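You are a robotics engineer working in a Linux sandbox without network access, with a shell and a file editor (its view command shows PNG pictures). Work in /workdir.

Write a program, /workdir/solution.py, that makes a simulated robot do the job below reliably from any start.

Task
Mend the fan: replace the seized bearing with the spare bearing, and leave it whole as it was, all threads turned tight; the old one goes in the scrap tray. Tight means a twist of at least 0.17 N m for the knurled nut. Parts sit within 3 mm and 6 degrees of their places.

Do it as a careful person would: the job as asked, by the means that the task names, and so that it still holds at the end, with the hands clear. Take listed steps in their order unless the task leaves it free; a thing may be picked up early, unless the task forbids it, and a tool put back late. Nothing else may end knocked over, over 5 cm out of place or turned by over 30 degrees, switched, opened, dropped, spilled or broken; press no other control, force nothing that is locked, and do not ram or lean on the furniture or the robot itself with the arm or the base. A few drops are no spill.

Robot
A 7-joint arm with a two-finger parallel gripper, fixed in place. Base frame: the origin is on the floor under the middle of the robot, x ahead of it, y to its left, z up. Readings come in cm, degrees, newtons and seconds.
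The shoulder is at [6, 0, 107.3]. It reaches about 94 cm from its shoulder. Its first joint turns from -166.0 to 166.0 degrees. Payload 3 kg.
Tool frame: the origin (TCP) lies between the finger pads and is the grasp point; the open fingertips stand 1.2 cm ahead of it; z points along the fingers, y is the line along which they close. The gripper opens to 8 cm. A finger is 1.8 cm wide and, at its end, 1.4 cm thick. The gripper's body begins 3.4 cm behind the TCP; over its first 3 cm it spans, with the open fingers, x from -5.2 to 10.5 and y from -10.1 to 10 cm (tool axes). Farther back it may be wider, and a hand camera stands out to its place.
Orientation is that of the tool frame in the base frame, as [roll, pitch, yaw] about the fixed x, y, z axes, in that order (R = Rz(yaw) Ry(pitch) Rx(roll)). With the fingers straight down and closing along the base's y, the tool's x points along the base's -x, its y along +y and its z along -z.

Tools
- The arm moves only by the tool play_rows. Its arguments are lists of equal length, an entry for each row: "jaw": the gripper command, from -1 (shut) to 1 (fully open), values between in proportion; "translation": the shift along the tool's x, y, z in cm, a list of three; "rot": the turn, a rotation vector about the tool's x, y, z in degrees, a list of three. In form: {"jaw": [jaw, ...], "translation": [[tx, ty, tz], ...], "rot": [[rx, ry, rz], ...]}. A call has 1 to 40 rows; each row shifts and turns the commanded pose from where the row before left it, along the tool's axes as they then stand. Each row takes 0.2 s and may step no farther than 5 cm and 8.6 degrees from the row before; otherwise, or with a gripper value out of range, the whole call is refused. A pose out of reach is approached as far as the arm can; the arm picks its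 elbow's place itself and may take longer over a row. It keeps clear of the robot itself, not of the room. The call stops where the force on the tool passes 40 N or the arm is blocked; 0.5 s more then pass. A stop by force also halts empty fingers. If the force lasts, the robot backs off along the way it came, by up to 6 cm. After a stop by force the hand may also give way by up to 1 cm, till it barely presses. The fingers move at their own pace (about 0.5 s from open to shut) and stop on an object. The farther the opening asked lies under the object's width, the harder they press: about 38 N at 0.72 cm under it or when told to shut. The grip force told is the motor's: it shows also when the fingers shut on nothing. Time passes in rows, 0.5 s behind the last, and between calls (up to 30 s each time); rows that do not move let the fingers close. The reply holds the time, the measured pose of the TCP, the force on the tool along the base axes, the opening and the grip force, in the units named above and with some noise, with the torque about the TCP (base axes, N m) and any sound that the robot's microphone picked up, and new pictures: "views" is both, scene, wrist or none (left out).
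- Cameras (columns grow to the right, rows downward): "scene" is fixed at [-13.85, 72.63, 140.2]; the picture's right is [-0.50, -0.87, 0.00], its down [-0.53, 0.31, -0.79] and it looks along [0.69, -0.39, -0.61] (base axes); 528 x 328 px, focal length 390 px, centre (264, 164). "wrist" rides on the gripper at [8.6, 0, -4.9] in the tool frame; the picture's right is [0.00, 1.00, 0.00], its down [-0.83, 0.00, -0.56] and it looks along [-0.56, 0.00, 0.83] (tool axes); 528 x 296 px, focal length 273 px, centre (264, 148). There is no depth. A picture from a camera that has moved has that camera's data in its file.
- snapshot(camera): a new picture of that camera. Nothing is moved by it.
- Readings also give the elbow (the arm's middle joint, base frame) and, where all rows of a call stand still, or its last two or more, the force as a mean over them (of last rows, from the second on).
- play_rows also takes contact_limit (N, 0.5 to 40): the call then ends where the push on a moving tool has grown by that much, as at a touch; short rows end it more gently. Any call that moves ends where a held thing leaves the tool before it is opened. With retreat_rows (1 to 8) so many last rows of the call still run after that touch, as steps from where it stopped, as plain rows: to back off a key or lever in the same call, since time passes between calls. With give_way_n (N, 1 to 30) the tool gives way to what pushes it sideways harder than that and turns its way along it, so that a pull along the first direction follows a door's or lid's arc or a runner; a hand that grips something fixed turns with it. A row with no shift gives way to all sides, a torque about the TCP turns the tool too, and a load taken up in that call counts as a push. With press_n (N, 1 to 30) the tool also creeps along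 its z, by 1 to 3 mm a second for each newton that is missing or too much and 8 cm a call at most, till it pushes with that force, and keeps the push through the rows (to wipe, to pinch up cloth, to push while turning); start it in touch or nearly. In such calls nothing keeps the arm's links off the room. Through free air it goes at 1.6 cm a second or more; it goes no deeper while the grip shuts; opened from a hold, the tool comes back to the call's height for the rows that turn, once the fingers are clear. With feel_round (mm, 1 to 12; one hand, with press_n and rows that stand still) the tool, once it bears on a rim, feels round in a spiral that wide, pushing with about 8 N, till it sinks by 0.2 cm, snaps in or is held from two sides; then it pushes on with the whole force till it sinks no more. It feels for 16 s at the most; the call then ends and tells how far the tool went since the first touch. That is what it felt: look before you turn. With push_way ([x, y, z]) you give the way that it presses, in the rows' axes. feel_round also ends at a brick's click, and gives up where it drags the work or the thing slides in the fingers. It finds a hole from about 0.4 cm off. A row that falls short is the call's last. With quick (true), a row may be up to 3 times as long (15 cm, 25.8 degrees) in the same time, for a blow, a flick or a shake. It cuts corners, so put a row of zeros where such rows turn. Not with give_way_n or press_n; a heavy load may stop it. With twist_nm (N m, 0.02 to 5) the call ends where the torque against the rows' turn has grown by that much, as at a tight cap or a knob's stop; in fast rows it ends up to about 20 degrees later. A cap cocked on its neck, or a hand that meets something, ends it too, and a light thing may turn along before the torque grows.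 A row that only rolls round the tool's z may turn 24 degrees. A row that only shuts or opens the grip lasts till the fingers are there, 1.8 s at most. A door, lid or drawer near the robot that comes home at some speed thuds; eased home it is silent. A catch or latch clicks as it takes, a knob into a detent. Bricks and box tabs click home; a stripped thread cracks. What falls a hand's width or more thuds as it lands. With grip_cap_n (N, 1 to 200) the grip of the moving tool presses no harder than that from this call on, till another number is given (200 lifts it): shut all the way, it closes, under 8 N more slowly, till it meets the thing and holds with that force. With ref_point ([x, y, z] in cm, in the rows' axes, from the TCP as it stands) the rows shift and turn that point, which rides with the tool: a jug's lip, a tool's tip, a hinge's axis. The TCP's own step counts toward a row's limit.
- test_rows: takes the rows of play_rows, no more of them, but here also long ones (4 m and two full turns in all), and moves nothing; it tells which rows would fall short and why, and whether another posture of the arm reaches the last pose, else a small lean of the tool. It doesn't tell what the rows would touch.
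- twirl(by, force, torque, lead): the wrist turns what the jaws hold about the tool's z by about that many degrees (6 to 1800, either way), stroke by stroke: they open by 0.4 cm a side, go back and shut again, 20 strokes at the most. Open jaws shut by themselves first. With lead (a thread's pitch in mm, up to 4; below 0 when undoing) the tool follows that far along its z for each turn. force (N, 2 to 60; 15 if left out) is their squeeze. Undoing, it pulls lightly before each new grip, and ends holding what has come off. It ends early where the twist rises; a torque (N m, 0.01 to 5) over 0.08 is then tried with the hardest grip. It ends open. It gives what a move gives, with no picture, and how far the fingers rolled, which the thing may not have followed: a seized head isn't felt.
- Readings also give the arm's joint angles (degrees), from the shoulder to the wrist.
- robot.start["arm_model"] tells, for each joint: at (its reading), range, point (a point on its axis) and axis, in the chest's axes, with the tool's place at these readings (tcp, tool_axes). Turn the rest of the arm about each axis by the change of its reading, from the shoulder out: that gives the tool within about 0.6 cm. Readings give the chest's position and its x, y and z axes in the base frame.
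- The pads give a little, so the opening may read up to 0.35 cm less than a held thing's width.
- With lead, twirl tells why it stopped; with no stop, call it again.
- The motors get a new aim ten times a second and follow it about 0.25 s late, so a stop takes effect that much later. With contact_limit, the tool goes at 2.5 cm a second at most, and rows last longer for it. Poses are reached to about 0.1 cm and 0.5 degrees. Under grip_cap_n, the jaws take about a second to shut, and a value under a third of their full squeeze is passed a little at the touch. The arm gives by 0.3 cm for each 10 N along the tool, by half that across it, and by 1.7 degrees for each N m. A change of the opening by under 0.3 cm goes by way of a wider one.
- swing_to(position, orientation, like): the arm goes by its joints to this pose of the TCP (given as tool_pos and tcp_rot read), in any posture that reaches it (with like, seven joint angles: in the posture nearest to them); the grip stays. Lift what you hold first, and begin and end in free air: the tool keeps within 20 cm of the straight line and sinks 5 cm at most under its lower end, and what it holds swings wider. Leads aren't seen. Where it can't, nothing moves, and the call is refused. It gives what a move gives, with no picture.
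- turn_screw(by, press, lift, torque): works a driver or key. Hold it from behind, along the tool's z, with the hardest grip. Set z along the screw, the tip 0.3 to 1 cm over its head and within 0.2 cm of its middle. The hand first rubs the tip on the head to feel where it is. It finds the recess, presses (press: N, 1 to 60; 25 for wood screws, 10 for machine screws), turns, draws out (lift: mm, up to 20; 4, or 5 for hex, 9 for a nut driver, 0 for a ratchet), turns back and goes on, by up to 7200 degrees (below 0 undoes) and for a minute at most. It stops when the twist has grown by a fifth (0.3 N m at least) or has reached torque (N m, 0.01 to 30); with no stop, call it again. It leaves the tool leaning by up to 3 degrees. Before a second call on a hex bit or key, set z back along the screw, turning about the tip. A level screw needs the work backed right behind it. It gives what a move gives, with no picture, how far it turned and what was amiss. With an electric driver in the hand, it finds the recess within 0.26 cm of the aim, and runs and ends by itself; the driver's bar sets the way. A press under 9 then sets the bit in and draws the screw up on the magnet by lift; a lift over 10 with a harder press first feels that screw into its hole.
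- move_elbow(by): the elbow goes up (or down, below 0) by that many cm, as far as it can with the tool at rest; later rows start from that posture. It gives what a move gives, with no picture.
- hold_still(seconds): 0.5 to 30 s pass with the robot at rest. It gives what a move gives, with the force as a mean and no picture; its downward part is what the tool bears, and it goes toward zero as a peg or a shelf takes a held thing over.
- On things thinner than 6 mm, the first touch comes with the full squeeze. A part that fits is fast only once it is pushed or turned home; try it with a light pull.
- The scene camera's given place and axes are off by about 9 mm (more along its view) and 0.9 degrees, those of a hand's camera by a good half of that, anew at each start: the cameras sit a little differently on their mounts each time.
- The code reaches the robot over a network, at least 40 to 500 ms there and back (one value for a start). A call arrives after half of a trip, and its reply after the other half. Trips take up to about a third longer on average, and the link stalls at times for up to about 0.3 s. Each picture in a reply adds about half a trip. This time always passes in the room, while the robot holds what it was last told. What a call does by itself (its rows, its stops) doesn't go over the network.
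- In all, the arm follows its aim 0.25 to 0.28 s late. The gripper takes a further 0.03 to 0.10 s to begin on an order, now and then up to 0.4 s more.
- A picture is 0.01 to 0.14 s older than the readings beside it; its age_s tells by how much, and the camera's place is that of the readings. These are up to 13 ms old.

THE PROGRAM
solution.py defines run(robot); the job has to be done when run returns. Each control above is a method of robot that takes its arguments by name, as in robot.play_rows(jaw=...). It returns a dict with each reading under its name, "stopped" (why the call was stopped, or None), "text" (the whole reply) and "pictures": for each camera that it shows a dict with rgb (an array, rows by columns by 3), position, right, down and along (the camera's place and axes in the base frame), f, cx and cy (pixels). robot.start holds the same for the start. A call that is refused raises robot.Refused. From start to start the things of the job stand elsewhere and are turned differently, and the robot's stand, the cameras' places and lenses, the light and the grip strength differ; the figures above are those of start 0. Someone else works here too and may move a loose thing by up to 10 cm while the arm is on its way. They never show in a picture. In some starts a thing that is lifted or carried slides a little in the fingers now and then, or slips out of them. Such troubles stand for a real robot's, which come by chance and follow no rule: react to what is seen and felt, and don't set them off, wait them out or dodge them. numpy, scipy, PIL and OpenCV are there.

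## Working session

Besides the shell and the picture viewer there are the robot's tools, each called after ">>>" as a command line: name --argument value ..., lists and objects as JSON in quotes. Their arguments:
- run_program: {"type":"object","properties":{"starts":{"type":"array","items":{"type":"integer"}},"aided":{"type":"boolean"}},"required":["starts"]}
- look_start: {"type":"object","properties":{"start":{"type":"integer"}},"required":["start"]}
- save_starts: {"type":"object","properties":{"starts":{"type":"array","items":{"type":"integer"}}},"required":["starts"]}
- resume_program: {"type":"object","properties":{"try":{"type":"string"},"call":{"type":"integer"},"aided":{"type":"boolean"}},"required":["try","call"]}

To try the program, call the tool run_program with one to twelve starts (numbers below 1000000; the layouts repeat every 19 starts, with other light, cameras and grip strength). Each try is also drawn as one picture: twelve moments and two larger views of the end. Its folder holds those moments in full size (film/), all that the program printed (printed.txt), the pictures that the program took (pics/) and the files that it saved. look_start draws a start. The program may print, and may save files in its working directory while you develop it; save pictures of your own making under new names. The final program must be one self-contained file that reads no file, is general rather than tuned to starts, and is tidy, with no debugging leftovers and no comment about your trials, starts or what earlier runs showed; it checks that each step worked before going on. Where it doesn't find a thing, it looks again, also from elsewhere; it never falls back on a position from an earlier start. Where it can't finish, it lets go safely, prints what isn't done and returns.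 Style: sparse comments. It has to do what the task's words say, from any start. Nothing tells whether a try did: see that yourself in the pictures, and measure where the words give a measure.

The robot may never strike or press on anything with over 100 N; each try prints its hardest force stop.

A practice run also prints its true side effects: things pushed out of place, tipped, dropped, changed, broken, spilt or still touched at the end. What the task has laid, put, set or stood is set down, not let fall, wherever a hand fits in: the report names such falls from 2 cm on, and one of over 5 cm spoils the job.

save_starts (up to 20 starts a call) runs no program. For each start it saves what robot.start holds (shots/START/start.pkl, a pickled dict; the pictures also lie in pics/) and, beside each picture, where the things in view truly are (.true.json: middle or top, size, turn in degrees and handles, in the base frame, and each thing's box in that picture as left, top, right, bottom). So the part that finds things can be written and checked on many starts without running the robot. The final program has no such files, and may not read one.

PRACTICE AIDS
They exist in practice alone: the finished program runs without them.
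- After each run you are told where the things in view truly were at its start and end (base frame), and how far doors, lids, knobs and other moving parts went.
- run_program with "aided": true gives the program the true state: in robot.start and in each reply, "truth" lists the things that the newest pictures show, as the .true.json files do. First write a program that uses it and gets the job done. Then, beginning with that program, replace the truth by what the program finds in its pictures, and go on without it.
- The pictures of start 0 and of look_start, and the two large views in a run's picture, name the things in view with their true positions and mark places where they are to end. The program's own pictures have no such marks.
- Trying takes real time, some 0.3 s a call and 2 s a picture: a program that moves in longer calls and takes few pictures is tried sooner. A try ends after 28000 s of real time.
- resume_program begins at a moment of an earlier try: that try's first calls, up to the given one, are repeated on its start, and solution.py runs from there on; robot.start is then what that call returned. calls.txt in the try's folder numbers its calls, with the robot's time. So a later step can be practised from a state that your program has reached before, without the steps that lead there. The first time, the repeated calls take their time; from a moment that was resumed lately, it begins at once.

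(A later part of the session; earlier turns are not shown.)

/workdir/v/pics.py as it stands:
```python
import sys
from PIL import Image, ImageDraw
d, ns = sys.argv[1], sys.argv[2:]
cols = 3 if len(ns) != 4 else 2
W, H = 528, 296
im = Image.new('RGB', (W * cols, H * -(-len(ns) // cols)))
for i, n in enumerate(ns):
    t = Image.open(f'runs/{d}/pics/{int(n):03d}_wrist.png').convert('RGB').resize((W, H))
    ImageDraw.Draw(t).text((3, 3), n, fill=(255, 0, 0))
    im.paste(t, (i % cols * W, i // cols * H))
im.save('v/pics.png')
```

```bash
cd /workdir && sed -n 1130,1460p solution.py
```

```text
        if fan.score < self.SURE:
            raise Trouble('lost sight of the fan')
        bench.table = fan.p[2] - self.impeller.seat
        bench.motor, self.impeller.pose, self.impeller.home_turn = Pose(at_height(fan.p, bench.table)), fan, fan.turn
        bench.board = Board.among(points, bench.table, views[-15:])
        self.find_tray(views[-15:], bench.motor.p, 65.0)
        hidden = bench.screens() + [post(bench.motor.p, 9.3, 0.3), post(bench.tray.p, 8.2, 2.5)]
        bench.edges = table_edges(views[-15:], bench.motor.p, bench.footprints(), hidden)
        guesses = self.candidates(self.spare, views[-15:], bench.motor.p, 60.0)
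        self.spare.pose = best(fit(SPARE_BEARING, views[-15:], guess, (0.7, 0.7, 0, 0, 0, 0), (4, 2), bench.screens())
                               for guess in guesses)
        if self.spare.pose.score > 0.3:
            self.spare.place = 'table'
        else:
            self.spare.pose = bench.motor
            self.search(self.spare)

    def find_tray(self, views, centre, half):
        hidden = self.bench.screens() + self.cargo()
        rated = [(guess.score, fit(TRAY, views, guess, (1.0, 1.0, 0, 0, 0, 4), hidden=hidden))
                 for guess in likely_poses(TRAY, views, centre, half, 0.5, 3, hidden)]
        _, tray = max(rated, key=lambda r: r[0] * r[1].score, default=(0.0, best([])))
        if tray.score < self.SURE:
            raise Trouble('the scrap tray is not to be seen')
        self.bench.tray = tray

    def see_tray(self):
        tray = self.bench.tray.p
        yaw = bearing_of(self.bench.motor.p - tray)
        with suppress(Trouble):
            return self.find_tray([self.look(tray + 10.0 * heading(yaw), 15.0, yaw)], tray, 5.0)
        self.find_tray([self.look(tray, 28.0, azimuth(tray) + 180.0 + twist) for twist in (60.0, -30.0)], tray, 14.0)

    def cargo(self):
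        """The held part as a solid that hides what lies behind it."""
        if not self.held:
            return []
        pose = self.held_pose(self.held)
        return [post(np.zeros(3), self.held.radius + 0.2, self.held.height) @ pose.R.T + pose.p]

    def place_motor(self, views):
        """Fit the motor where it stood, or else wherever it now stands near there."""
        bench, impeller = self.bench, self.impeller
        slack, hidden = (0.5, 0.5, 0, 0, 0, 3), self.cargo()
        shape, old = (IMPELLER, impeller.pose) if impeller.on_fan else (bench.assembly(), bench.motor)
        pose = fit_turning(shape, views, old, 8.0, slack, hidden=hidden) if old.score else old
        if pose.score < self.SURE:
            guesses = [old] + likely_poses(shape, views, old.p, 12.0, 0.3, 3, hidden)
            middle = best(fit(shape, views, guess, slack, hidden=hidden) for guess in guesses).p
            pose = best([pose, fit_turning(shape, views, Pose(middle, old.R), 180.0, slack, hidden=hidden)])
        if pose.score < 0.35:
            return False
        if impeller.on_fan:
            impeller.pose, pose = pose, Pose(at_height(pose.p, bench.table), bench.motor.R, bench.motor.score)
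        elif not old.score:
            pose = best([pose, fit(shape, views, Pose(pose.p, pose.turn + 180.0), slack, hidden=hidden)])
            impeller.home_turn -= pose.turn
        bench.motor = pose
        return True

    def motor_views(self, yaw, part=None, more=0.0):
        """Two looks at the motor; the hand ends at the given yaw, above the shaft or the part's stud."""
        bench = self.bench
        height = 19.0 + 3.5 * (self.impeller.on_fan or part is self.impeller) + more
        first = self.look(bench.motor.p, height, yaw + (70.0 if self.arm.twist(bench.motor.p, yaw) < 40.0 else -70.0))
        if part and part.side:
            return [first, self.look(bench.seat_of(part), height - 3.5, yaw)]
        return [first, self.look(bench.motor.p, height, yaw)]

    def see_motor(self, yaw, part=None):
        for more in (0.0, 10.0):
            views = self.motor_views(yaw, part, more)
            if self.place_motor(views):
                return views
        raise Trouble('the motor is not to be made out')

    def see_on_fan(self, part, yaw):
        """How far over its seat the part sits."""
        lift = self.lift_of(part, self.see_motor(yaw, part))
        if lift is None:
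            part.place, part.pose = 'lost', part.pose or Pose(self.bench.seat_of(part))
            raise Trouble(f'the {part.kind} is not on the fan')
        return lift

    def lift_of(self, part, views):
        """How far over its seat the part sits on its pin; None if it is not there."""
        bench = self.bench
        seat, swing = bench.seat_of(part), 180.0 * (part.place == 'lost')
        play = 0.03 if part.place == 'fan' else 0.15
        known = part.pose.turn if part.pose else bench.motor.turn
        shaft = [] if part is self.impeller else [post(bench.motor.p + 7.0 * UP, 0.55, 5.6)]
        poses = [fit_turning(part.shape, views, Pose(seat + lift * UP, known), swing, (play, play, 0.3, 0, 0, 3), (4, 2), shaft)
                 for lift in np.arange(0.0, 1.7, 0.4)]
        pose = best(pose for pose in poses if pose.p[2] > seat[2] - 0.25)
        if pose.score < 0.37:
            return None
        part.pose = pose
        return pose.p[2] - seat[2]

    def candidates(self, part, views, centre, half):
        bench = self.bench
        if part.tint:
            found = tinted_places(part.tint, views, centre, half, 8, bench.screens())
        else:
            found = likely_poses(part.shape, views, centre, half, 0.4, 5, bench.screens())
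        others = [other.pose.p for other in bench.parts if other is not part and other.place in ('table', 'tray')]
        return [pose for pose in found if bench.margin(pose.p) > -1.0 and apart(pose.p, bench.motor.p) > 4.8
                and all(apart(pose.p, p) > 1.5 for p in others)][:4]

    def look_closer(self, part, guess):
        """The pose of the part at a likely place, from two sides."""
        bench, p = self.bench, guess.p
        if apart(p, SHOULDER) < 32.0:
            outward = azimuth(p) - 60.0
        elif apart(p, SHOULDER) > 72.0 or apart(p, bench.off_walls(p)) > 0.1:
            outward = azimuth(p) + 180.0
        else:
            outward = bearing_of(p - bench.motor.p)
        yaws = [yaw for yaw in outward + np.array([-40, 40, 0, -80, 80, -120, 120]) if self.arm.allows(p, yaw)]
        views = self.looks((p + 2.0 * heading(yaw), 13.0 + part.radius, yaw) for yaw in yaws[:2])
        guesses = self.candidates(part, views, p, 3.0)[:1]
        if part.tint and guesses:
            ground = guesses[0].p + Bench.TRAY_FLOOR * self.in_tray(p) * UP
            return best(fit(part.shape, views, pose, (0.5, 0.5, 0.03, 0, 0, 15 * (0 < pose.tilt < 179)), (10, 5, 3, 2), bench.screens())
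                        for pose in part.resting_poses(ground))
        return best(fit_turning(part.shape, views, Pose(guess.p, part.pose.turn), 180.0, (1.0, 1.0, 0.5, 5, 5, 5), (8, 5, 3, 2),
                                bench.screens()) for guess in guesses)

    def search(self, part):
        """Look for a part round where it was last, then ever more widely."""
        bench = self.bench
        last = at_height(part.pose.p, bench.table)
        aside = 22.0 * heading(azimuth(last) + 90.0)
        if part.in_hand and apart(last, bench.motor.p) < 9.0:
            views = self.motor_views(azimuth(last) + 180.0, part)
            if part.tint:
                self.place_motor(views)
            if self.lift_of(part, views) is not None:
                part.place = 'loose'
                return
        tried = []
        for centre, height, half in ((last, 28.0, 20.0), (last, 42.0, 45.0), (last + aside, 36.0, 35.0), (last - aside, 36.0, 35.0)):
            station = bench.off_walls(self.within_reach(centre))
            if bench.margin(station) < 5.0 and apart(centre, last) > 1.0:
                continue
            twists = sorted((-85.0, 35.0, 155.0), reverse=bool(self.arm.twist(self.arm.p, self.arm.angles[0]) > 35.0))
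            views = self.looks((station, height, azimuth(station) + 180.0 + twist) for twist in twists)
            pose = best([])
            for guess in self.candidates(part, views, centre, half):
                if pose.score < 0.45 and all(apart(guess.p, p) > 1.5 for p in tried) and apart(guess.p, SHOULDER) < 90.0:
                    tried.append(guess.p)
                    pose = best([pose, self.look_closer(part, guess)])
            if pose.score > 0.3 and apart(pose.p, bench.motor.p) > 5.0:
                part.place, part.pose = 'table', pose
                return
        raise Trouble(f'the {part.kind} is not to be found')

    def see_part(self, part, yaw):
        """A look from just over a part on the table; False if it is not where it was."""
        view = self.look(part.pose.p, part.hang + 7.0 + 4.0 * (part.radius > 5.0), yaw)
        pose = fit_turning(part.shape, [view], part.pose, 180.0, (0.6, 0.6, 0, 0, 0, 4 * bool(part.shape.period)), (10, 5, 3, 2))
        if pose.score < self.SURE:
            part.place = 'lost'
            return False
        part.pose = pose
        return True

    def see_held(self, part, view, slack, shifts):
        """Fit the held part afresh, from its noted place in the hand shifted in the given ways."""
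        noted, R = self.held_pose(part), self.arm.R
        slack = (*slack, 0, 0, 3.0 * bool(part.shape.period))
        pose = best(fit_turning(part.shape, [view], Pose(noted.p + R @ shift, noted.R), 12.0, slack, frame=R) for shift in shifts)
        if pose.score > 0.3:
            part.in_hand = Pose((pose.p - self.arm.p) @ R, R.T @ pose.R)
        return pose.score > 0.3

    def see_slide(self, part, view):
        """Note how far the held part has slid and turned in the fingers."""
        if not self.see_held(part, view, (0.03, 0.03, 0.4), np.outer((0, 0.4, 0.8), UP)):
            raise Trouble(f'the {part.kind} has shifted in the fingers')

    def in_tray(self, p):
        tray = self.bench.tray
        return bool(np.all(np.abs((p - tray.p) @ tray.R)[:2] < (4.4, 5.9)))


class Job(Looks):
    """The steps of the repair; each may be called again after trouble."""

    LEAN = (-28.0, 48.0)  # pitches at which the hand clears the table
    TIGHT = 0.21  # N m: the twist asked, plus the noise of its reading

    def steps(self):
        first, second = self.nuts
        return [('find the fan, the spare bearing and the tray', self.survey),
                ('take off the impeller', self.remove_impeller),
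                ('take off the first nut', lambda: self.take_off(first, self.undo_nut)),
                ('take off the second nut', lambda: self.take_off(second, self.undo_nut)),
                ('take off the end shield', lambda: self.take_off(self.shield, self.lift_shield)),
                ('put the seized bearing in the scrap tray', self.scrap_bearing),
                ('fit the spare bearing', self.fit_spare),
                ('fit the end shield', self.fit_shield),
                ('screw on the first nut', lambda: self.fit_nut(first)),
                ('screw on the second nut', lambda: self.fit_nut(second)),
                ('fit the impeller', self.fit_impeller),
                ('clear the hand', self.withdraw)]

    def across_studs(self):
        motor = self.bench.motor
        return min((motor.turn + 90.0, motor.turn - 90.0), key=lambda yaw: abs(self.arm.twist(motor.p, yaw) - 20.0))

    def along_studs(self, nut):
        p, line = self.bench.seat_of(nut), self.bench.motor.turn
        return min((line, line + 180.0), key=lambda yaw: abs(self.arm.twist(p, yaw) - np.mean(Arm.TWIST)))

    def park(self, part):
        if not self.set_down(part):
            p = self.bench.off_walls(self.within_reach(at_height(self.arm.p, self.bench.table + 20.0), 48.0, 60.0))
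            self.travel(p, azimuth(p) + 180.0)
            if not self.set_down(part):
                raise Trouble(f'found no place to set the {part.kind} down')

    def set_down(self, part):
        """Put the held part on a free place, as upright as the hand can turn it."""
        arm, bench = self.arm, self.bench
        pitch, still_off = self.righting(part.in_hand.R[:, 2])
        R = attitude(0.0, pitch)
        shun = []
        for spot in bench.parking(part, arm.p, 5.0 if still_off < 8.0 else 12.0)[:400]:
            p = spot + part.depth(R) * UP
            if any(apart(spot, other) < 3.0 + part.radius for other in shun):
                continue
            yaw, room = self.best_yaw(p, part, pitch=pitch)
            if room < 0.0 or self.bench.room(p + 2.5 * UP, yaw, pitch, part.opening, part) < 1.5:
                continue
            shun.append(spot)
            if len(shun) > 6:
                break
            if not arm.could([(at_height(arm.p, max(arm.p[2], p[2] + 6.0)), *arm.angles[:2]), (p + 6.0 * UP, yaw, pitch), (p, yaw, pitch)]):
                continue
            self.travel(p + 3.5 * UP, yaw, pitch)
            if self.lower(p[2]) and arm.p[2] < p[2] + 1.0:
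                self.let_go(part, 'table' if still_off < 8.0 else 'lost')
                part.pose = Pose(at_height(part.pose.p, bench.table), part.pose.turn)
                self.go(arm.p + 5.0 * UP, step=1.0)
                return True
            self.go(arm.p + 3.0 * UP, step=1.0)
        return False

    def righting(self, top):
        """The pitch that brings a direction in the tool frame nearest to upright, and the tilt that is left."""
        pitch = float(np.clip(np.degrees(np.arctan2(top[0], -top[2])), *self.LEAN))
        pitch = pitch if abs(pitch) > 3.0 else 0.0
        return pitch, np.degrees(np.arccos(np.clip(attitude(0.0, pitch)[2] @ top, -1.0, 1.0)))

    def leaning_place(self, part, yaw, pitch):
        """The TCP for a grip that puts the lowest corners of the pads on the part."""
        R = attitude(yaw, pitch)
        p = part.pose.p + part.waist * part.pose.R[:, 2] - R @ (np.clip(-pitch / 90.0, -0.4, 0.4), 0.0, 0.75)
        return at_height(p, max(p[2], self.bench.table + 0.2 - 1.2 * R[2, 2] + 0.7 * abs(R[2, 0])))

    def lean_in(self, part, grips, above):
        """Fingers round the part in the first of the grips (yaw, pitch) that the arm can take."""
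        for yaw, pitch in grips[:12]:
            p = self.leaning_place(part, yaw, pitch)
            start = at_height(self.arm.p, max(self.arm.p[2], p[2] + above))
            if self.arm.could([(start, *self.arm.angles[:2]), (p + above * UP, yaw, pitch), (p, yaw, pitch)]):
                self.travel(p + above * UP, yaw, pitch)
                return self.reach_for(p)
        part.place = part.place if part.on_fan else 'lost'
        raise Trouble(f'the hand cannot get at the {part.kind}')

    def move_to_the_open(self, part):
        """For a part that has tipped over, lies hard by something or far out."""
        arm, bench, top = self.arm, self.bench, part.pose.R[:, 2]
        rated = []
        for yaw, pitch in itertools.product(bearing_of(top) + np.arange(0.0, 360.0, 10.0), np.arange(-28.0, 49.0, 9.5)):
            p, R = self.leaning_place(part, yaw, pitch), attitude(yaw, pitch)
            room = bench.room(p, yaw, pitch, part.opening, part)
            if room > -0.5 and arm.allows(p, yaw) and reach_left(p, R) > 0.0:
                awkward = self.righting(top @ R)[1] / 8.0 + 20.0 * abs(top @ R[:, 1]) + abs(pitch - 10.0) / 40.0
                cramped = 9.0 * (room < 0.15) - 2.0 * min(room, 1.5) - 0.2 * min(reach_left(p, R), 3.0)
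                rated.append((awkward + cramped, yaw, pitch))
        arm.grip(part.opening)
        self.lean_in(part, [grip for _, *grip in sorted(rated)], 5.0)
        self.close_on(part, play=0.7)
        self.take(part)
        self.go(arm.p + 2.5 * UP, step=0.6)
        self.park(part)

    def fitting_yaw(self, part, turn_in_hand):
        """The hand's yaw that puts the part on as it was, or else in a way that looks the same."""
        motor, period = self.bench.motor, part.shape.period
        yaw = motor.turn + part.home_turn - turn_in_hand
        return next(yaw + k * period for k in (0, 1, -1, 2) if self.arm.allows(motor.p, yaw + k * period))

    def picking_yaws(self, part):
        """Yaws for picking a part up from which the wrist can fit it as it was."""
        if not part.shape.period:
            return None
        motor = self.bench.motor
        there = self.across_studs() + np.array([0.0, 180.0]) if part is self.shield else azimuth(motor.p) + np.arange(120.0, 301.0, 10.0)
        return [yaw + part.pose.turn - motor.turn - part.home_turn for yaw in there if self.arm.allows(motor.p, yaw, 5.0)]

    def pick_up(self, part):
        """Get a part from the table into the hand, unless it turns up on the fan or in the tray."""
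        arm = self.arm
        if part.place == 'hand' and part is not self.old and part.in_hand.tilt < 172.0:
            self.park(part)
        for _ in range(12):
            searched = part.place == 'lost'
            if searched:
                self.search(part)
            if part.place != 'table' or (part is self.old and self.in_tray(part.pose.p)):
                return
            p = part.pose.p + part.hang * UP
            yaw, room = self.best_yaw(p, part, self.picking_yaws(part))
            if room < 0.3:
                yaw, room = self.best_yaw(p, part)
            arm.grip(part.opening)
            awkward = part.pose.tilt > 8.0 or room < 0.3 or reach_left(p, attitude(yaw)) < 0.0
            if awkward and searched:
                self.move_to_the_open(part)
            elif awkward:
                part.place = 'lost'  # a leaning grip is blind, so it wants a fresh sighting
            elif self.see_part(part, yaw):
                self.reach_for(part.pose.p + part.hang * UP)
                self.close_on(part)
                self.take(part)
                if not self.see_held(part, self.snap(), (0.4, 0.05, 0), np.outer((0, -0.5, 0.5), (1, 0, 0))):
                    self.let_go(part, 'lost')
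```

```bash
cd /workdir && sed -n 1460,1750p solution.py
```

```text
                    self.let_go(part, 'lost')
                    raise Trouble(f'the {part.kind} does not sit right in the fingers')
                return self.go(arm.p + 3.0 * UP, step=0.6)
        raise Trouble(f'could not pick the {part.kind} up')

    def take_off(self, part, free):
        if part.place == 'lost':
            self.search(part)
        if part.on_fan:
            free(part)
        if part.place == 'hand':
            self.park(part)

    def remove_impeller(self):
        self.take_off(self.impeller, self.pull_impeller)
        self.see_motor(azimuth(self.bench.motor.p) + 180.0)

    def locate_on_fan(self, part, yaw):
        self.arm.grip(part.opening)
        lift = self.see_on_fan(part, yaw)
        lift = lift if part.place == 'loose' or lift > 0.25 else 0.0
        part.pose = Pose(self.bench.seat_of(part) + max(lift, 0.0) * UP, part.pose.R, part.pose.score)

    def grip_on_fan(self, part, yaw, force=Hands.SQUEEZE):
        self.locate_on_fan(part, yaw)
        self.reach_for(part.pose.p + part.hang * UP)
        self.close_on(part, force)

    def pull_off(self, part, pin_top, force):
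        """Straight up till the part is off its seat and its pin."""
        arm = self.arm
        start = arm.p[2]
        self.take(part)
        for _ in range(3):
            free = arm.shift((start + 1.6 - arm.p[2]) * UP, step=0.1, contact_limit=force)
            self.check_hold()
            if free or arm.p[2] > start + 0.8:
                break
        else:
            arm.shift((start - arm.p[2]) * UP, step=0.2)
            self.let_go(part, 'loose')
            raise Trouble(f'the {part.kind} would not come off')
        self.rise(pin_top + part.depth(arm.R) + 1.4, step=0.6)

    def pull_impeller(self, part):
        self.grip_on_fan(part, azimuth(self.bench.motor.p) + 180.0)
        self.pull_off(part, Bench.SHAFT_TOP, 22.0)

    def lift_shield(self, part):
        self.grip_on_fan(part, self.across_studs())
        self.pull_off(part, Bench.SHAFT_TOP, 15.0)

    def undo_nut(self, nut):
        arm, bench = self.arm, self.bench
        self.grip_on_fan(nut, self.along_studs(nut) - 45.0, force=42.0)
        seat = bench.seat_of(nut)
        done = int((nut.pose.p[2] - seat[2]) / 0.025)
        nut.place = 'loose'
        for force in (42.0, 200.0, 200.0):
            self.strokes(nut, 1, -1, pace=9.0, grip_cap_n=force)
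            done += 1
            if abs(arm.reply['moment'][2]) < 0.1:
                break
        while done < 18:
            self.strokes(nut, 3, -1, grip_cap_n=25.0)
            done += 3
        for done in range(done, 45):
            self.strokes(nut, 1, -1, climb=0.025 * (done < 26), grip_cap_n=self.SQUEEZE)
            if not self.pulls():
                nut.pose = Pose(at_height(arm.p, seat[2] + 0.025 * np.clip(done + 1, 23, 27)))
                return self.pull_off(nut, Bench.STUD_TOP, 6.0)
        raise Trouble('the nut does not come off')

    def grip_bearing(self, bearing):
        """Grip a bearing on the shaft, leaning so that the hand's body passes the shaft's end."""
        bench, pitch = self.bench, 42.0
        self.locate_on_fan(bearing, self.across_studs())
        rated = []
        for side, off in itertools.product((90.0, -90.0), (0, -15, 15, -30, 30, -45, 45)):
            yaw = bench.motor.turn + side + off
            p, R = self.leaning_place(bearing, yaw, pitch), attitude(yaw, pitch)
            room = min(bench.board.gap(hand_points(4.3) @ R.T + p).min(), 4.0) if bench.board else 4.0
            strain = max(abs(apart(p - 22.0 * R[:, 2], SHOULDER) - 52.0) - 10.0, 0.0)
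            if self.arm.allows(p, yaw) and room > 1.0:
                rated.append((abs(off) / 15.0 - room + strain / 2.0, yaw, pitch))
        self.lean_in(bearing, [grip for _, *grip in sorted(rated)], 7.5)
        self.close_on(bearing, 40.0)

    def scrap_bearing(self):
        arm, bench, old = self.arm, self.bench, self.old
        self.pick_up(old)
        if old.on_fan:
            self.grip_bearing(old)
            self.pull_off(old, Bench.SHAFT_TOP, 22.0)
        if old.place == 'hand':
            self.see_tray()
            yaw = min((bench.tray.turn, bench.tray.turn + 180.0), key=lambda yaw: abs(arm.twist(bench.tray.p, yaw) - 50.0))
            p = bench.tray.p + (Bench.TRAY_FLOOR + old.depth(arm.R)) * UP
            self.travel(p + 3.5 * UP, yaw)
            if not self.lower(p[2]) or arm.p[2] > p[2] + 1.0:
                raise Trouble('the seized bearing did not reach the bottom of the tray')
            self.let_go(old, 'lost')
            seen = best(tinted_places(old.tint, [self.look(arm.p, 12.0, yaw)], bench.tray.p, 5.0))
            self.see_tray()
            if seen.score < 0.1 or not self.in_tray(seen.p):
                raise Trouble('the seized bearing is not in the tray')
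            old.pose = seen
        old.place = 'tray'

    def bring(self, part, yaw, pin_top):
        """With the held part to over its pin, for a last look at both."""
        bench = self.bench
        view = self.look(bench.seat_of(part), pin_top + part.hang + (4.5 if part.tint else 2.5), yaw)
        self.see_slide(part, view)
        if part is not self.impeller:
            pose = fit(bench.assembly(), [view], bench.motor, (0.1, 0.1, 0, 0, 0, 0.7), (4, 3, 2), self.cargo())
            if pose.score < 0.33:
                raise Trouble('the motor is not where it was')
            bench.motor = pose

    def misturn(self, part):
        """The turn that would bring a part back to how it sat on the fan."""
        pose = self.held_pose(part) if part.place == 'hand' else part.pose
        return wrap(self.bench.motor.turn + part.home_turn - pose.turn, part.shape.period)

    def bring_turned(self, part):
        """Bring a part whose turn matters."""
        self.bring(part, self.fitting_yaw(part, self.held_pose(part).turn - self.arm.angles[0]), Bench.SHAFT_TOP)
        if abs(self.misturn(part)) > 0.5:
            self.go(self.arm.p, self.arm.angles[0] + self.misturn(part))

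    def confirm_seated(self, part, yaw, fast):
        """Let go and look whether the part sits on its seat."""
        self.let_go(part, 'fan' if fast else 'loose')
        self.rise(Bench.SHAFT_TOP + 4.0, step=1.0)
        lift = self.see_on_fan(part, yaw)
        part.place = 'fan' if lift < (0.22 if fast else 0.03) else 'loose'
        if part.place == 'loose':
            raise Trouble(f'the {part.kind} is not home: it stands {lift:.2f} cm proud')

    def fit_spare(self):
        arm, bench, spare = self.arm, self.bench, self.spare
        self.pick_up(spare)
        if spare.place == 'hand':
            arm.sounds.clear()
            self.bring(spare, self.across_studs(), Bench.SHAFT_TOP)
            self.thread_on(spare, Bench.SHAFT_TOP, 0.9)
            arm.shift((bench.table + 9.4 - arm.p[2]) * UP, step=0.25, contact_limit=6.0, give_way_n=2.0)
            self.check_hold()
            self.let_go(spare, 'loose')
            self.rise(Bench.SHAFT_TOP + 4.0)
        self.grip_bearing(spare)
        self.press(13.0)
        self.confirm_seated(spare, self.across_studs(), 'snap' in arm.sounds)

    def fit_shield(self):
        arm, bench, shield = self.arm, self.bench, self.shield
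        self.pick_up(shield)
        if shield.on_fan:
            self.lift_shield(shield)
        self.bring_turned(shield)
        seat = bench.seat_of(shield)
        arm.settle(seat - arm.R @ shield.in_hand.p + 5.0 * UP, within=0.04, height=0.3)
        wiggles = iter((0.0, 0.9, -0.9, 1.8, -1.8, 2.7, -2.7, 0.0))
        for touch in range(16):
            arm.shift((seat[2] - 0.1 - self.held_pose(shield).p[2]) * UP, step=0.2, contact_limit=3.0, give_way_n=1.5)
            self.check_hold()
            proud = self.held_pose(shield).p[2] - seat[2]
            if proud < 0.1:
                break
            if touch % 2 and proud > 0.7:
                arm.shift(0.25 * UP)
                self.see_slide(shield, self.snap())
                spin = np.clip(next(wiggles) - self.misturn(shield), -8.0, 8.0)
                arm.play(np.zeros((2, 3)), np.outer((spin, 0.0), UP), ref_point=[*shield.in_hand.p[:2].tolist(), 0.0])
        if proud > 0.7:
            raise Trouble('the end shield would not go down')
        self.confirm_seated(shield, self.across_studs(), True)

    def fit_nut(self, nut):
        arm, bench = self.arm, self.bench
        self.pick_up(nut)
        if nut.place == 'hand':
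            self.bring(nut, self.along_studs(nut) + 45.0, Bench.STUD_TOP)
            self.thread_on(nut, Bench.STUD_TOP, 0.27)
            self.lower(arm.p[2] - 0.2, beyond=0.3, limit=2.0)
            self.strokes(nut, 1, 1, pace=8.0, climb=0.05, ref_point=[*nut.in_hand.p[:2].tolist(), 0.0])
            self.let_go(nut, 'loose')
            arm.settle(bench.seat_of(nut) + (nut.hang + 0.6) * UP, within=0.04)
        else:
            self.grip_on_fan(nut, self.along_studs(nut) + 45.0)
        self.confirm_seated(nut, self.across_studs(), self.tighten(nut))

    def tighten(self, nut):
        """Run the nut down, then turn it till the pads slip; whether it bears the twist asked."""
        arm = self.arm
        seated = self.bench.seat_of(nut) + nut.hang * UP
        for _ in range(14):
            if not self.strokes(nut, 3, 1, climb=0.025 * (arm.p[2] > seated[2] + 0.15), twist_nm=0.12, grip_cap_n=25.0):
                break
        else:
            raise Trouble('the nut does not run down its thread')
        for _ in range(3):
            for force in (42.0, 42.0, 200.0, 200.0):
                if arm.p[2] < seated[2] - 0.08:
                    arm.grip(nut.opening)
                    arm.settle(at_height(arm.p, seated[2] + 0.05), within=0.06)
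                self.strokes(nut, 1, 1, pace=7.5, climb=0.0, grip_cap_n=force)
            if self.bears_twist(nut):
                return True
        raise Trouble('the nut does not get tight')

    def bears_twist(self, nut):
        """One more stroke in small steps, reading the twist as the knurls pass under the pads."""
        arm, count = self.arm, 0
        arm.play(np.zeros((7, 3)), np.outer((0, -22.5, -22.5, -22.5, -22.5, 0, 0), UP), [nut.opening] * 5 + [0.0] * 2)
        for _ in range(15):
            arm.play(np.zeros((1, 3)), [6.0 * UP])
            count += arm.reply['moment'][2] >= self.TIGHT
            if count == 2:
                return True
        return False

    def fit_impeller(self):
        arm, bench, impeller = self.arm, self.bench, self.impeller
        self.pick_up(impeller)
        if impeller.on_fan:
            self.pull_impeller(impeller)
        arm.sounds.clear()
        self.bring_turned(impeller)
        self.thread_on(impeller, Bench.SHAFT_TOP, 0.9)
        self.lower((bench.seat_of(impeller) - arm.R @ impeller.in_hand.p)[2])
        self.press(13.0)
        self.confirm_seated(impeller, self.across_studs(), 'snap' in arm.sounds)
        if abs(self.misturn(impeller)) > 4.5:
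            raise Trouble(f'the impeller sits {abs(self.misturn(impeller)):.0f} degrees from how it was')

    def withdraw(self):
        self.arm.grip(8.0)
        self.rise(30.0)

    def recover(self):
        """After trouble: set down what is held and look at the motor again; open the fingers and get clear."""
        arm = self.arm
        if not self.bench.motor:
            return
        with suppress(Trouble):
            self.check_hold()
        if self.held:
            with suppress(Trouble):
                self.go(arm.p + 1.0 * UP, step=0.3)
                self.park(self.held)
                self.see_motor(self.across_studs())
        if not self.held and arm.opening < 3.0:
            arm.grip(min(max(arm.width + 1.2, 3.5), 8.0), rest=2)
        self.rise(Bench.SHAFT_TOP + 5.0, step=1.0)

    def give_up(self):
        """Put down what is still held, on whatever lies below, and get clear."""
        if self.held:
            self.lower(self.bench.table + self.held.hang)
            self.let_go(self.held, 'lost')
        if self.bench.motor:
            self.rise(Bench.SHAFT_TOP + 5.0, step=1.0)
            self.withdraw()


def run(robot):
    job = Job(robot)
    steps = job.steps()
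    for index, (name, step) in enumerate(steps):
        for _ in range(8):
            try:
                step()
                break
            except (Trouble, robot.Refused) as trouble:
                print(f'Trying to {name}: {trouble}.')
                with suppress(Trouble, robot.Refused):
                    job.recover()
        else:
            with suppress(Trouble, robot.Refused):
                job.give_up()
            print('Not done: ' + '; '.join(name for name, _ in steps[index:]) + '.')
            return
    print('The fan is mended and the seized bearing lies in the scrap tray.')
```

```bash
cd /workdir && python3 v/pics.py 044_start188 311 312 316 329 330 331 333 337 343
```

```text
(no output)
```

View /workdir/v/pics.png

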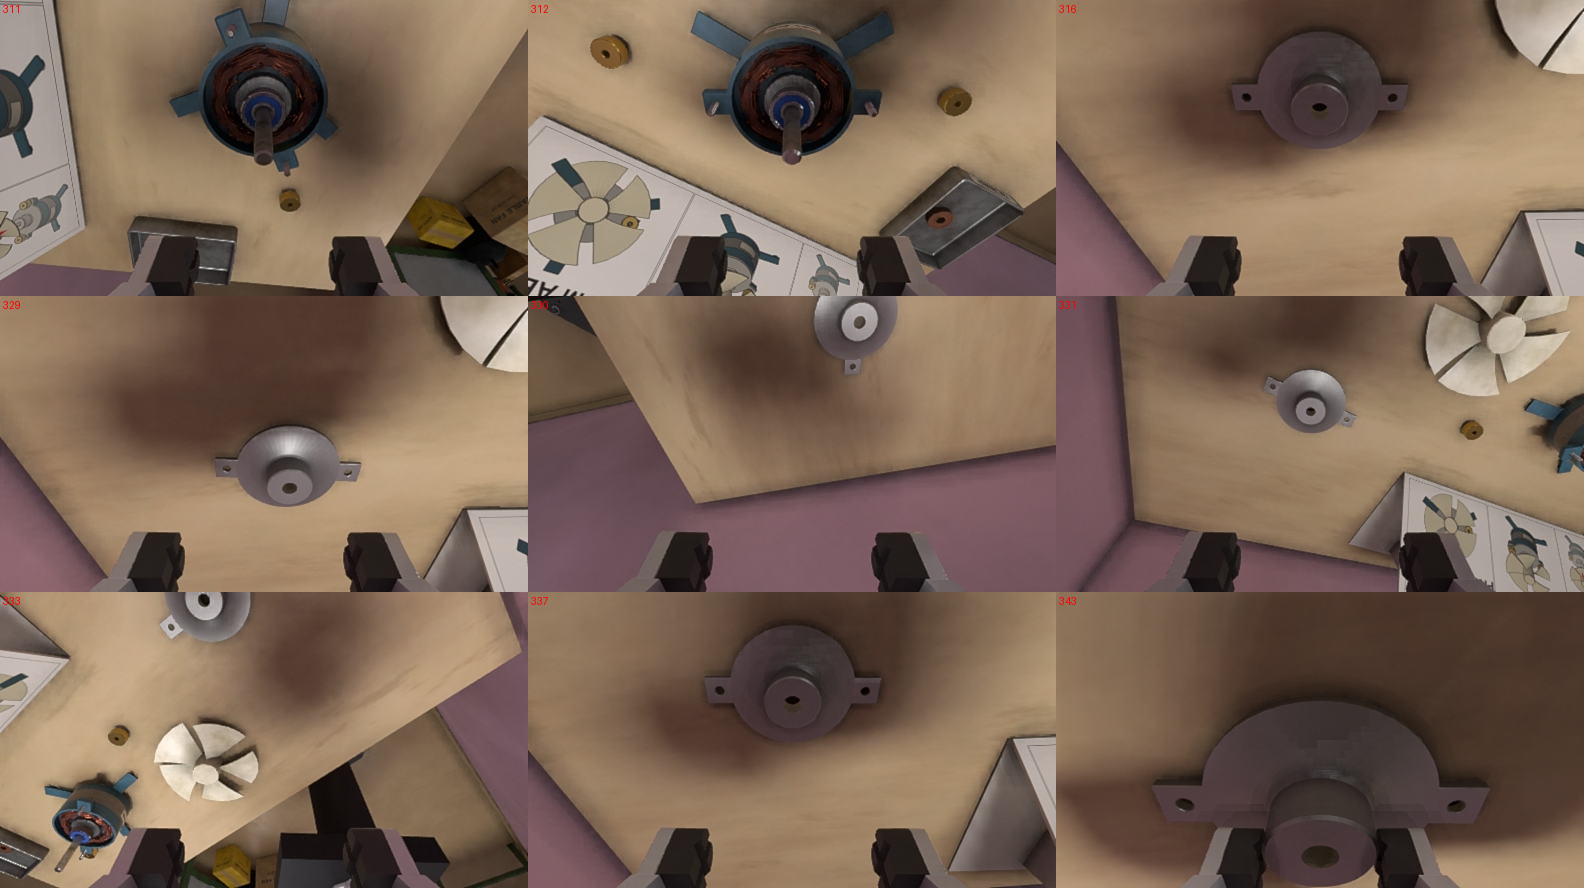

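```bash
cd /workdir && python3 v/pics.py 044_start189 337 340 353 359 360 361 363 365 372 && cp v/pics.png v/pics_a.png && python3 v/pics.py 044_start191 456 467 472 473 474 477 479 484 510
```

```text
(no output)
```

View /workdir/v/pics_a.png

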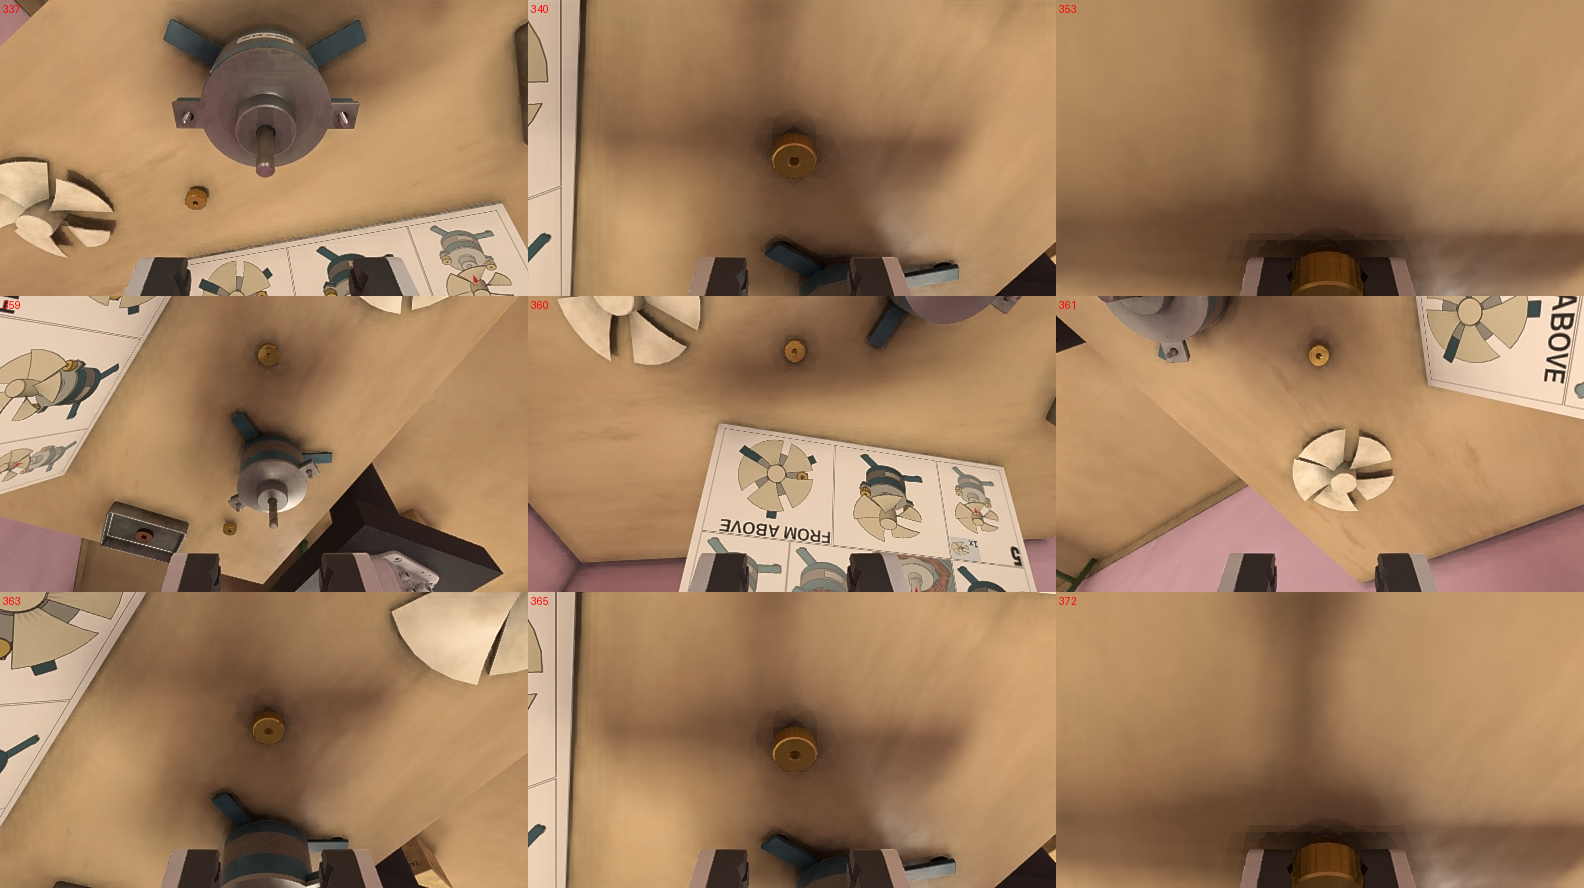

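View /workdir/v/pics.png

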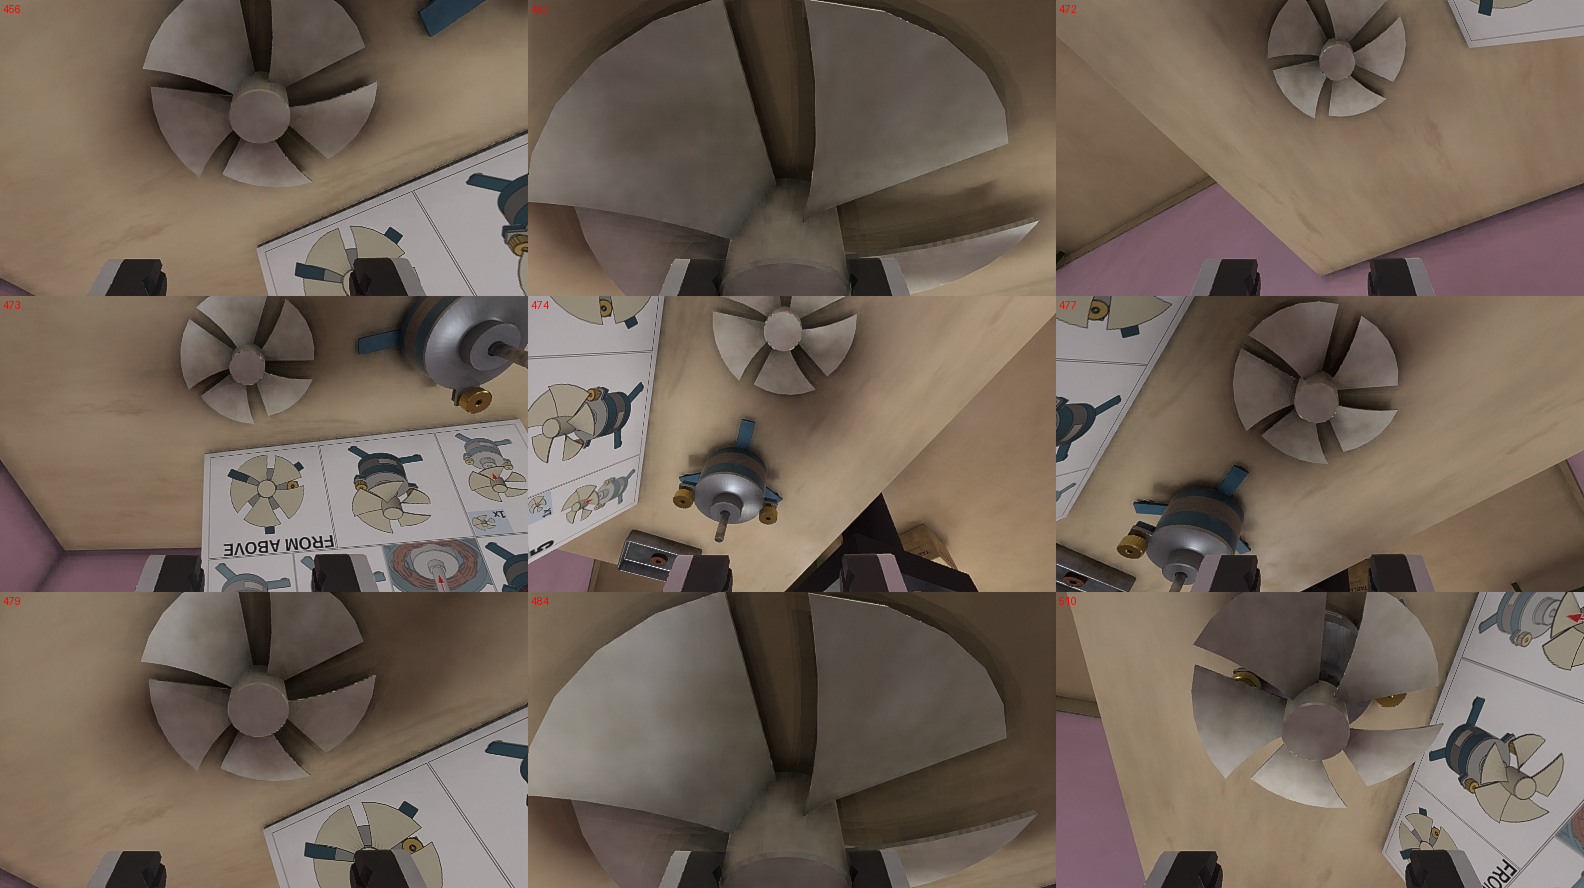

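```bash
cd /workdir && python3 v/pics.py 044_start184 322 325 382 386 393 397 541 542 581 && sed -n 335,500p runs/044_start184/calls.txt | awk '{printf "%s:%s ", $1, $2}'; echo
```

```text
335:853.2 336:855.0 337:856.5 338:857.6 339:858.5 340:861.5 341:864.4 342:865.3 343:867.0 344:868.0 345:869.9 346:871.9 347:874.6 348:876.0 349:878.9 350:879.9 351:880.8 352:881.7 353:882.6 354:883.6 355:884.5 356:886.2 357:887.7 358:888.6 359:889.9 360:890.8 361:891.8 362:892.7 363:893.6 364:894.5 365:895.5 366:896.4 367:898.6 368:900.2 369:901.1 370:902.4 371:903.5 372:904.4 373:905.4 374:906.3 375:907.2 376:908.1 377:909.1 378:911.0 379:912.5 380:913.4 381:914.8 382:915.9 383:916.8 384:918.8 385:920.3 386:921.3 387:922.5 388:923.4 389:924.3 390:925.3 391:926.2 392:927.1 393:928.0 394:929.0 395:930.7 396:932.2 397:933.2 398:934.5 399:935.4 400:936.4 401:937.3 402:938.2 403:939.1 404:940.1 405:941.0 406:942.9 407:944.4 408:945.4 409:946.6 410:947.5 411:948.4 412:949.4 413:950.3 414:951.2 415:952.2 416:953.1 417:954.8 418:956.3 419:957.2 420:958.6 421:959.5 422:960.5 423:961.4 424:963.3 425:964.9 426:965.8 427:967.2 428:968.3 429:969.2 430:970.1 431:971.1 432:972.0 433:972.9 434:973.9 435:975.6 436:977.1 437:978.0 438:979.4 439:980.3 440:981.2 441:982.2 442:983.1 443:984.8 444:986.4 445:987.3 446:988.6 447:989.5 448:990.5 449:991.4 450:992.4 451:993.4 452:994.3 453:996.3 454:997.8 455:998.8 456:1000.7 457:1002.0 458:1005.1 459:1006.5 460:1007.4 461:1008.3 462:1009.2 463:1010.2 464:1011.1 465:1012.0 466:1022.7 467:1033.7 468:1044.4 469:1055.2 470:1066.2 471:1077.2 472:1087.7 473:1099.1 474:1106.9 475:1112.0 476:1117.8 477:1123.3 478:1128.6 479:1131.6 480:1132.5 481:1133.4 482:1134.3 483:1135.3 484:1136.2 485:1137.5 486:1140.0 487:1141.5 488:1144.6 489:1146.7 490:1148.5 491:1149.7 492:1155.1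 493:1157.8 494:1158.7 495:1159.7 496:1160.6 497:1161.5 498:1163.7 499:1164.6 500:1167.0 
```

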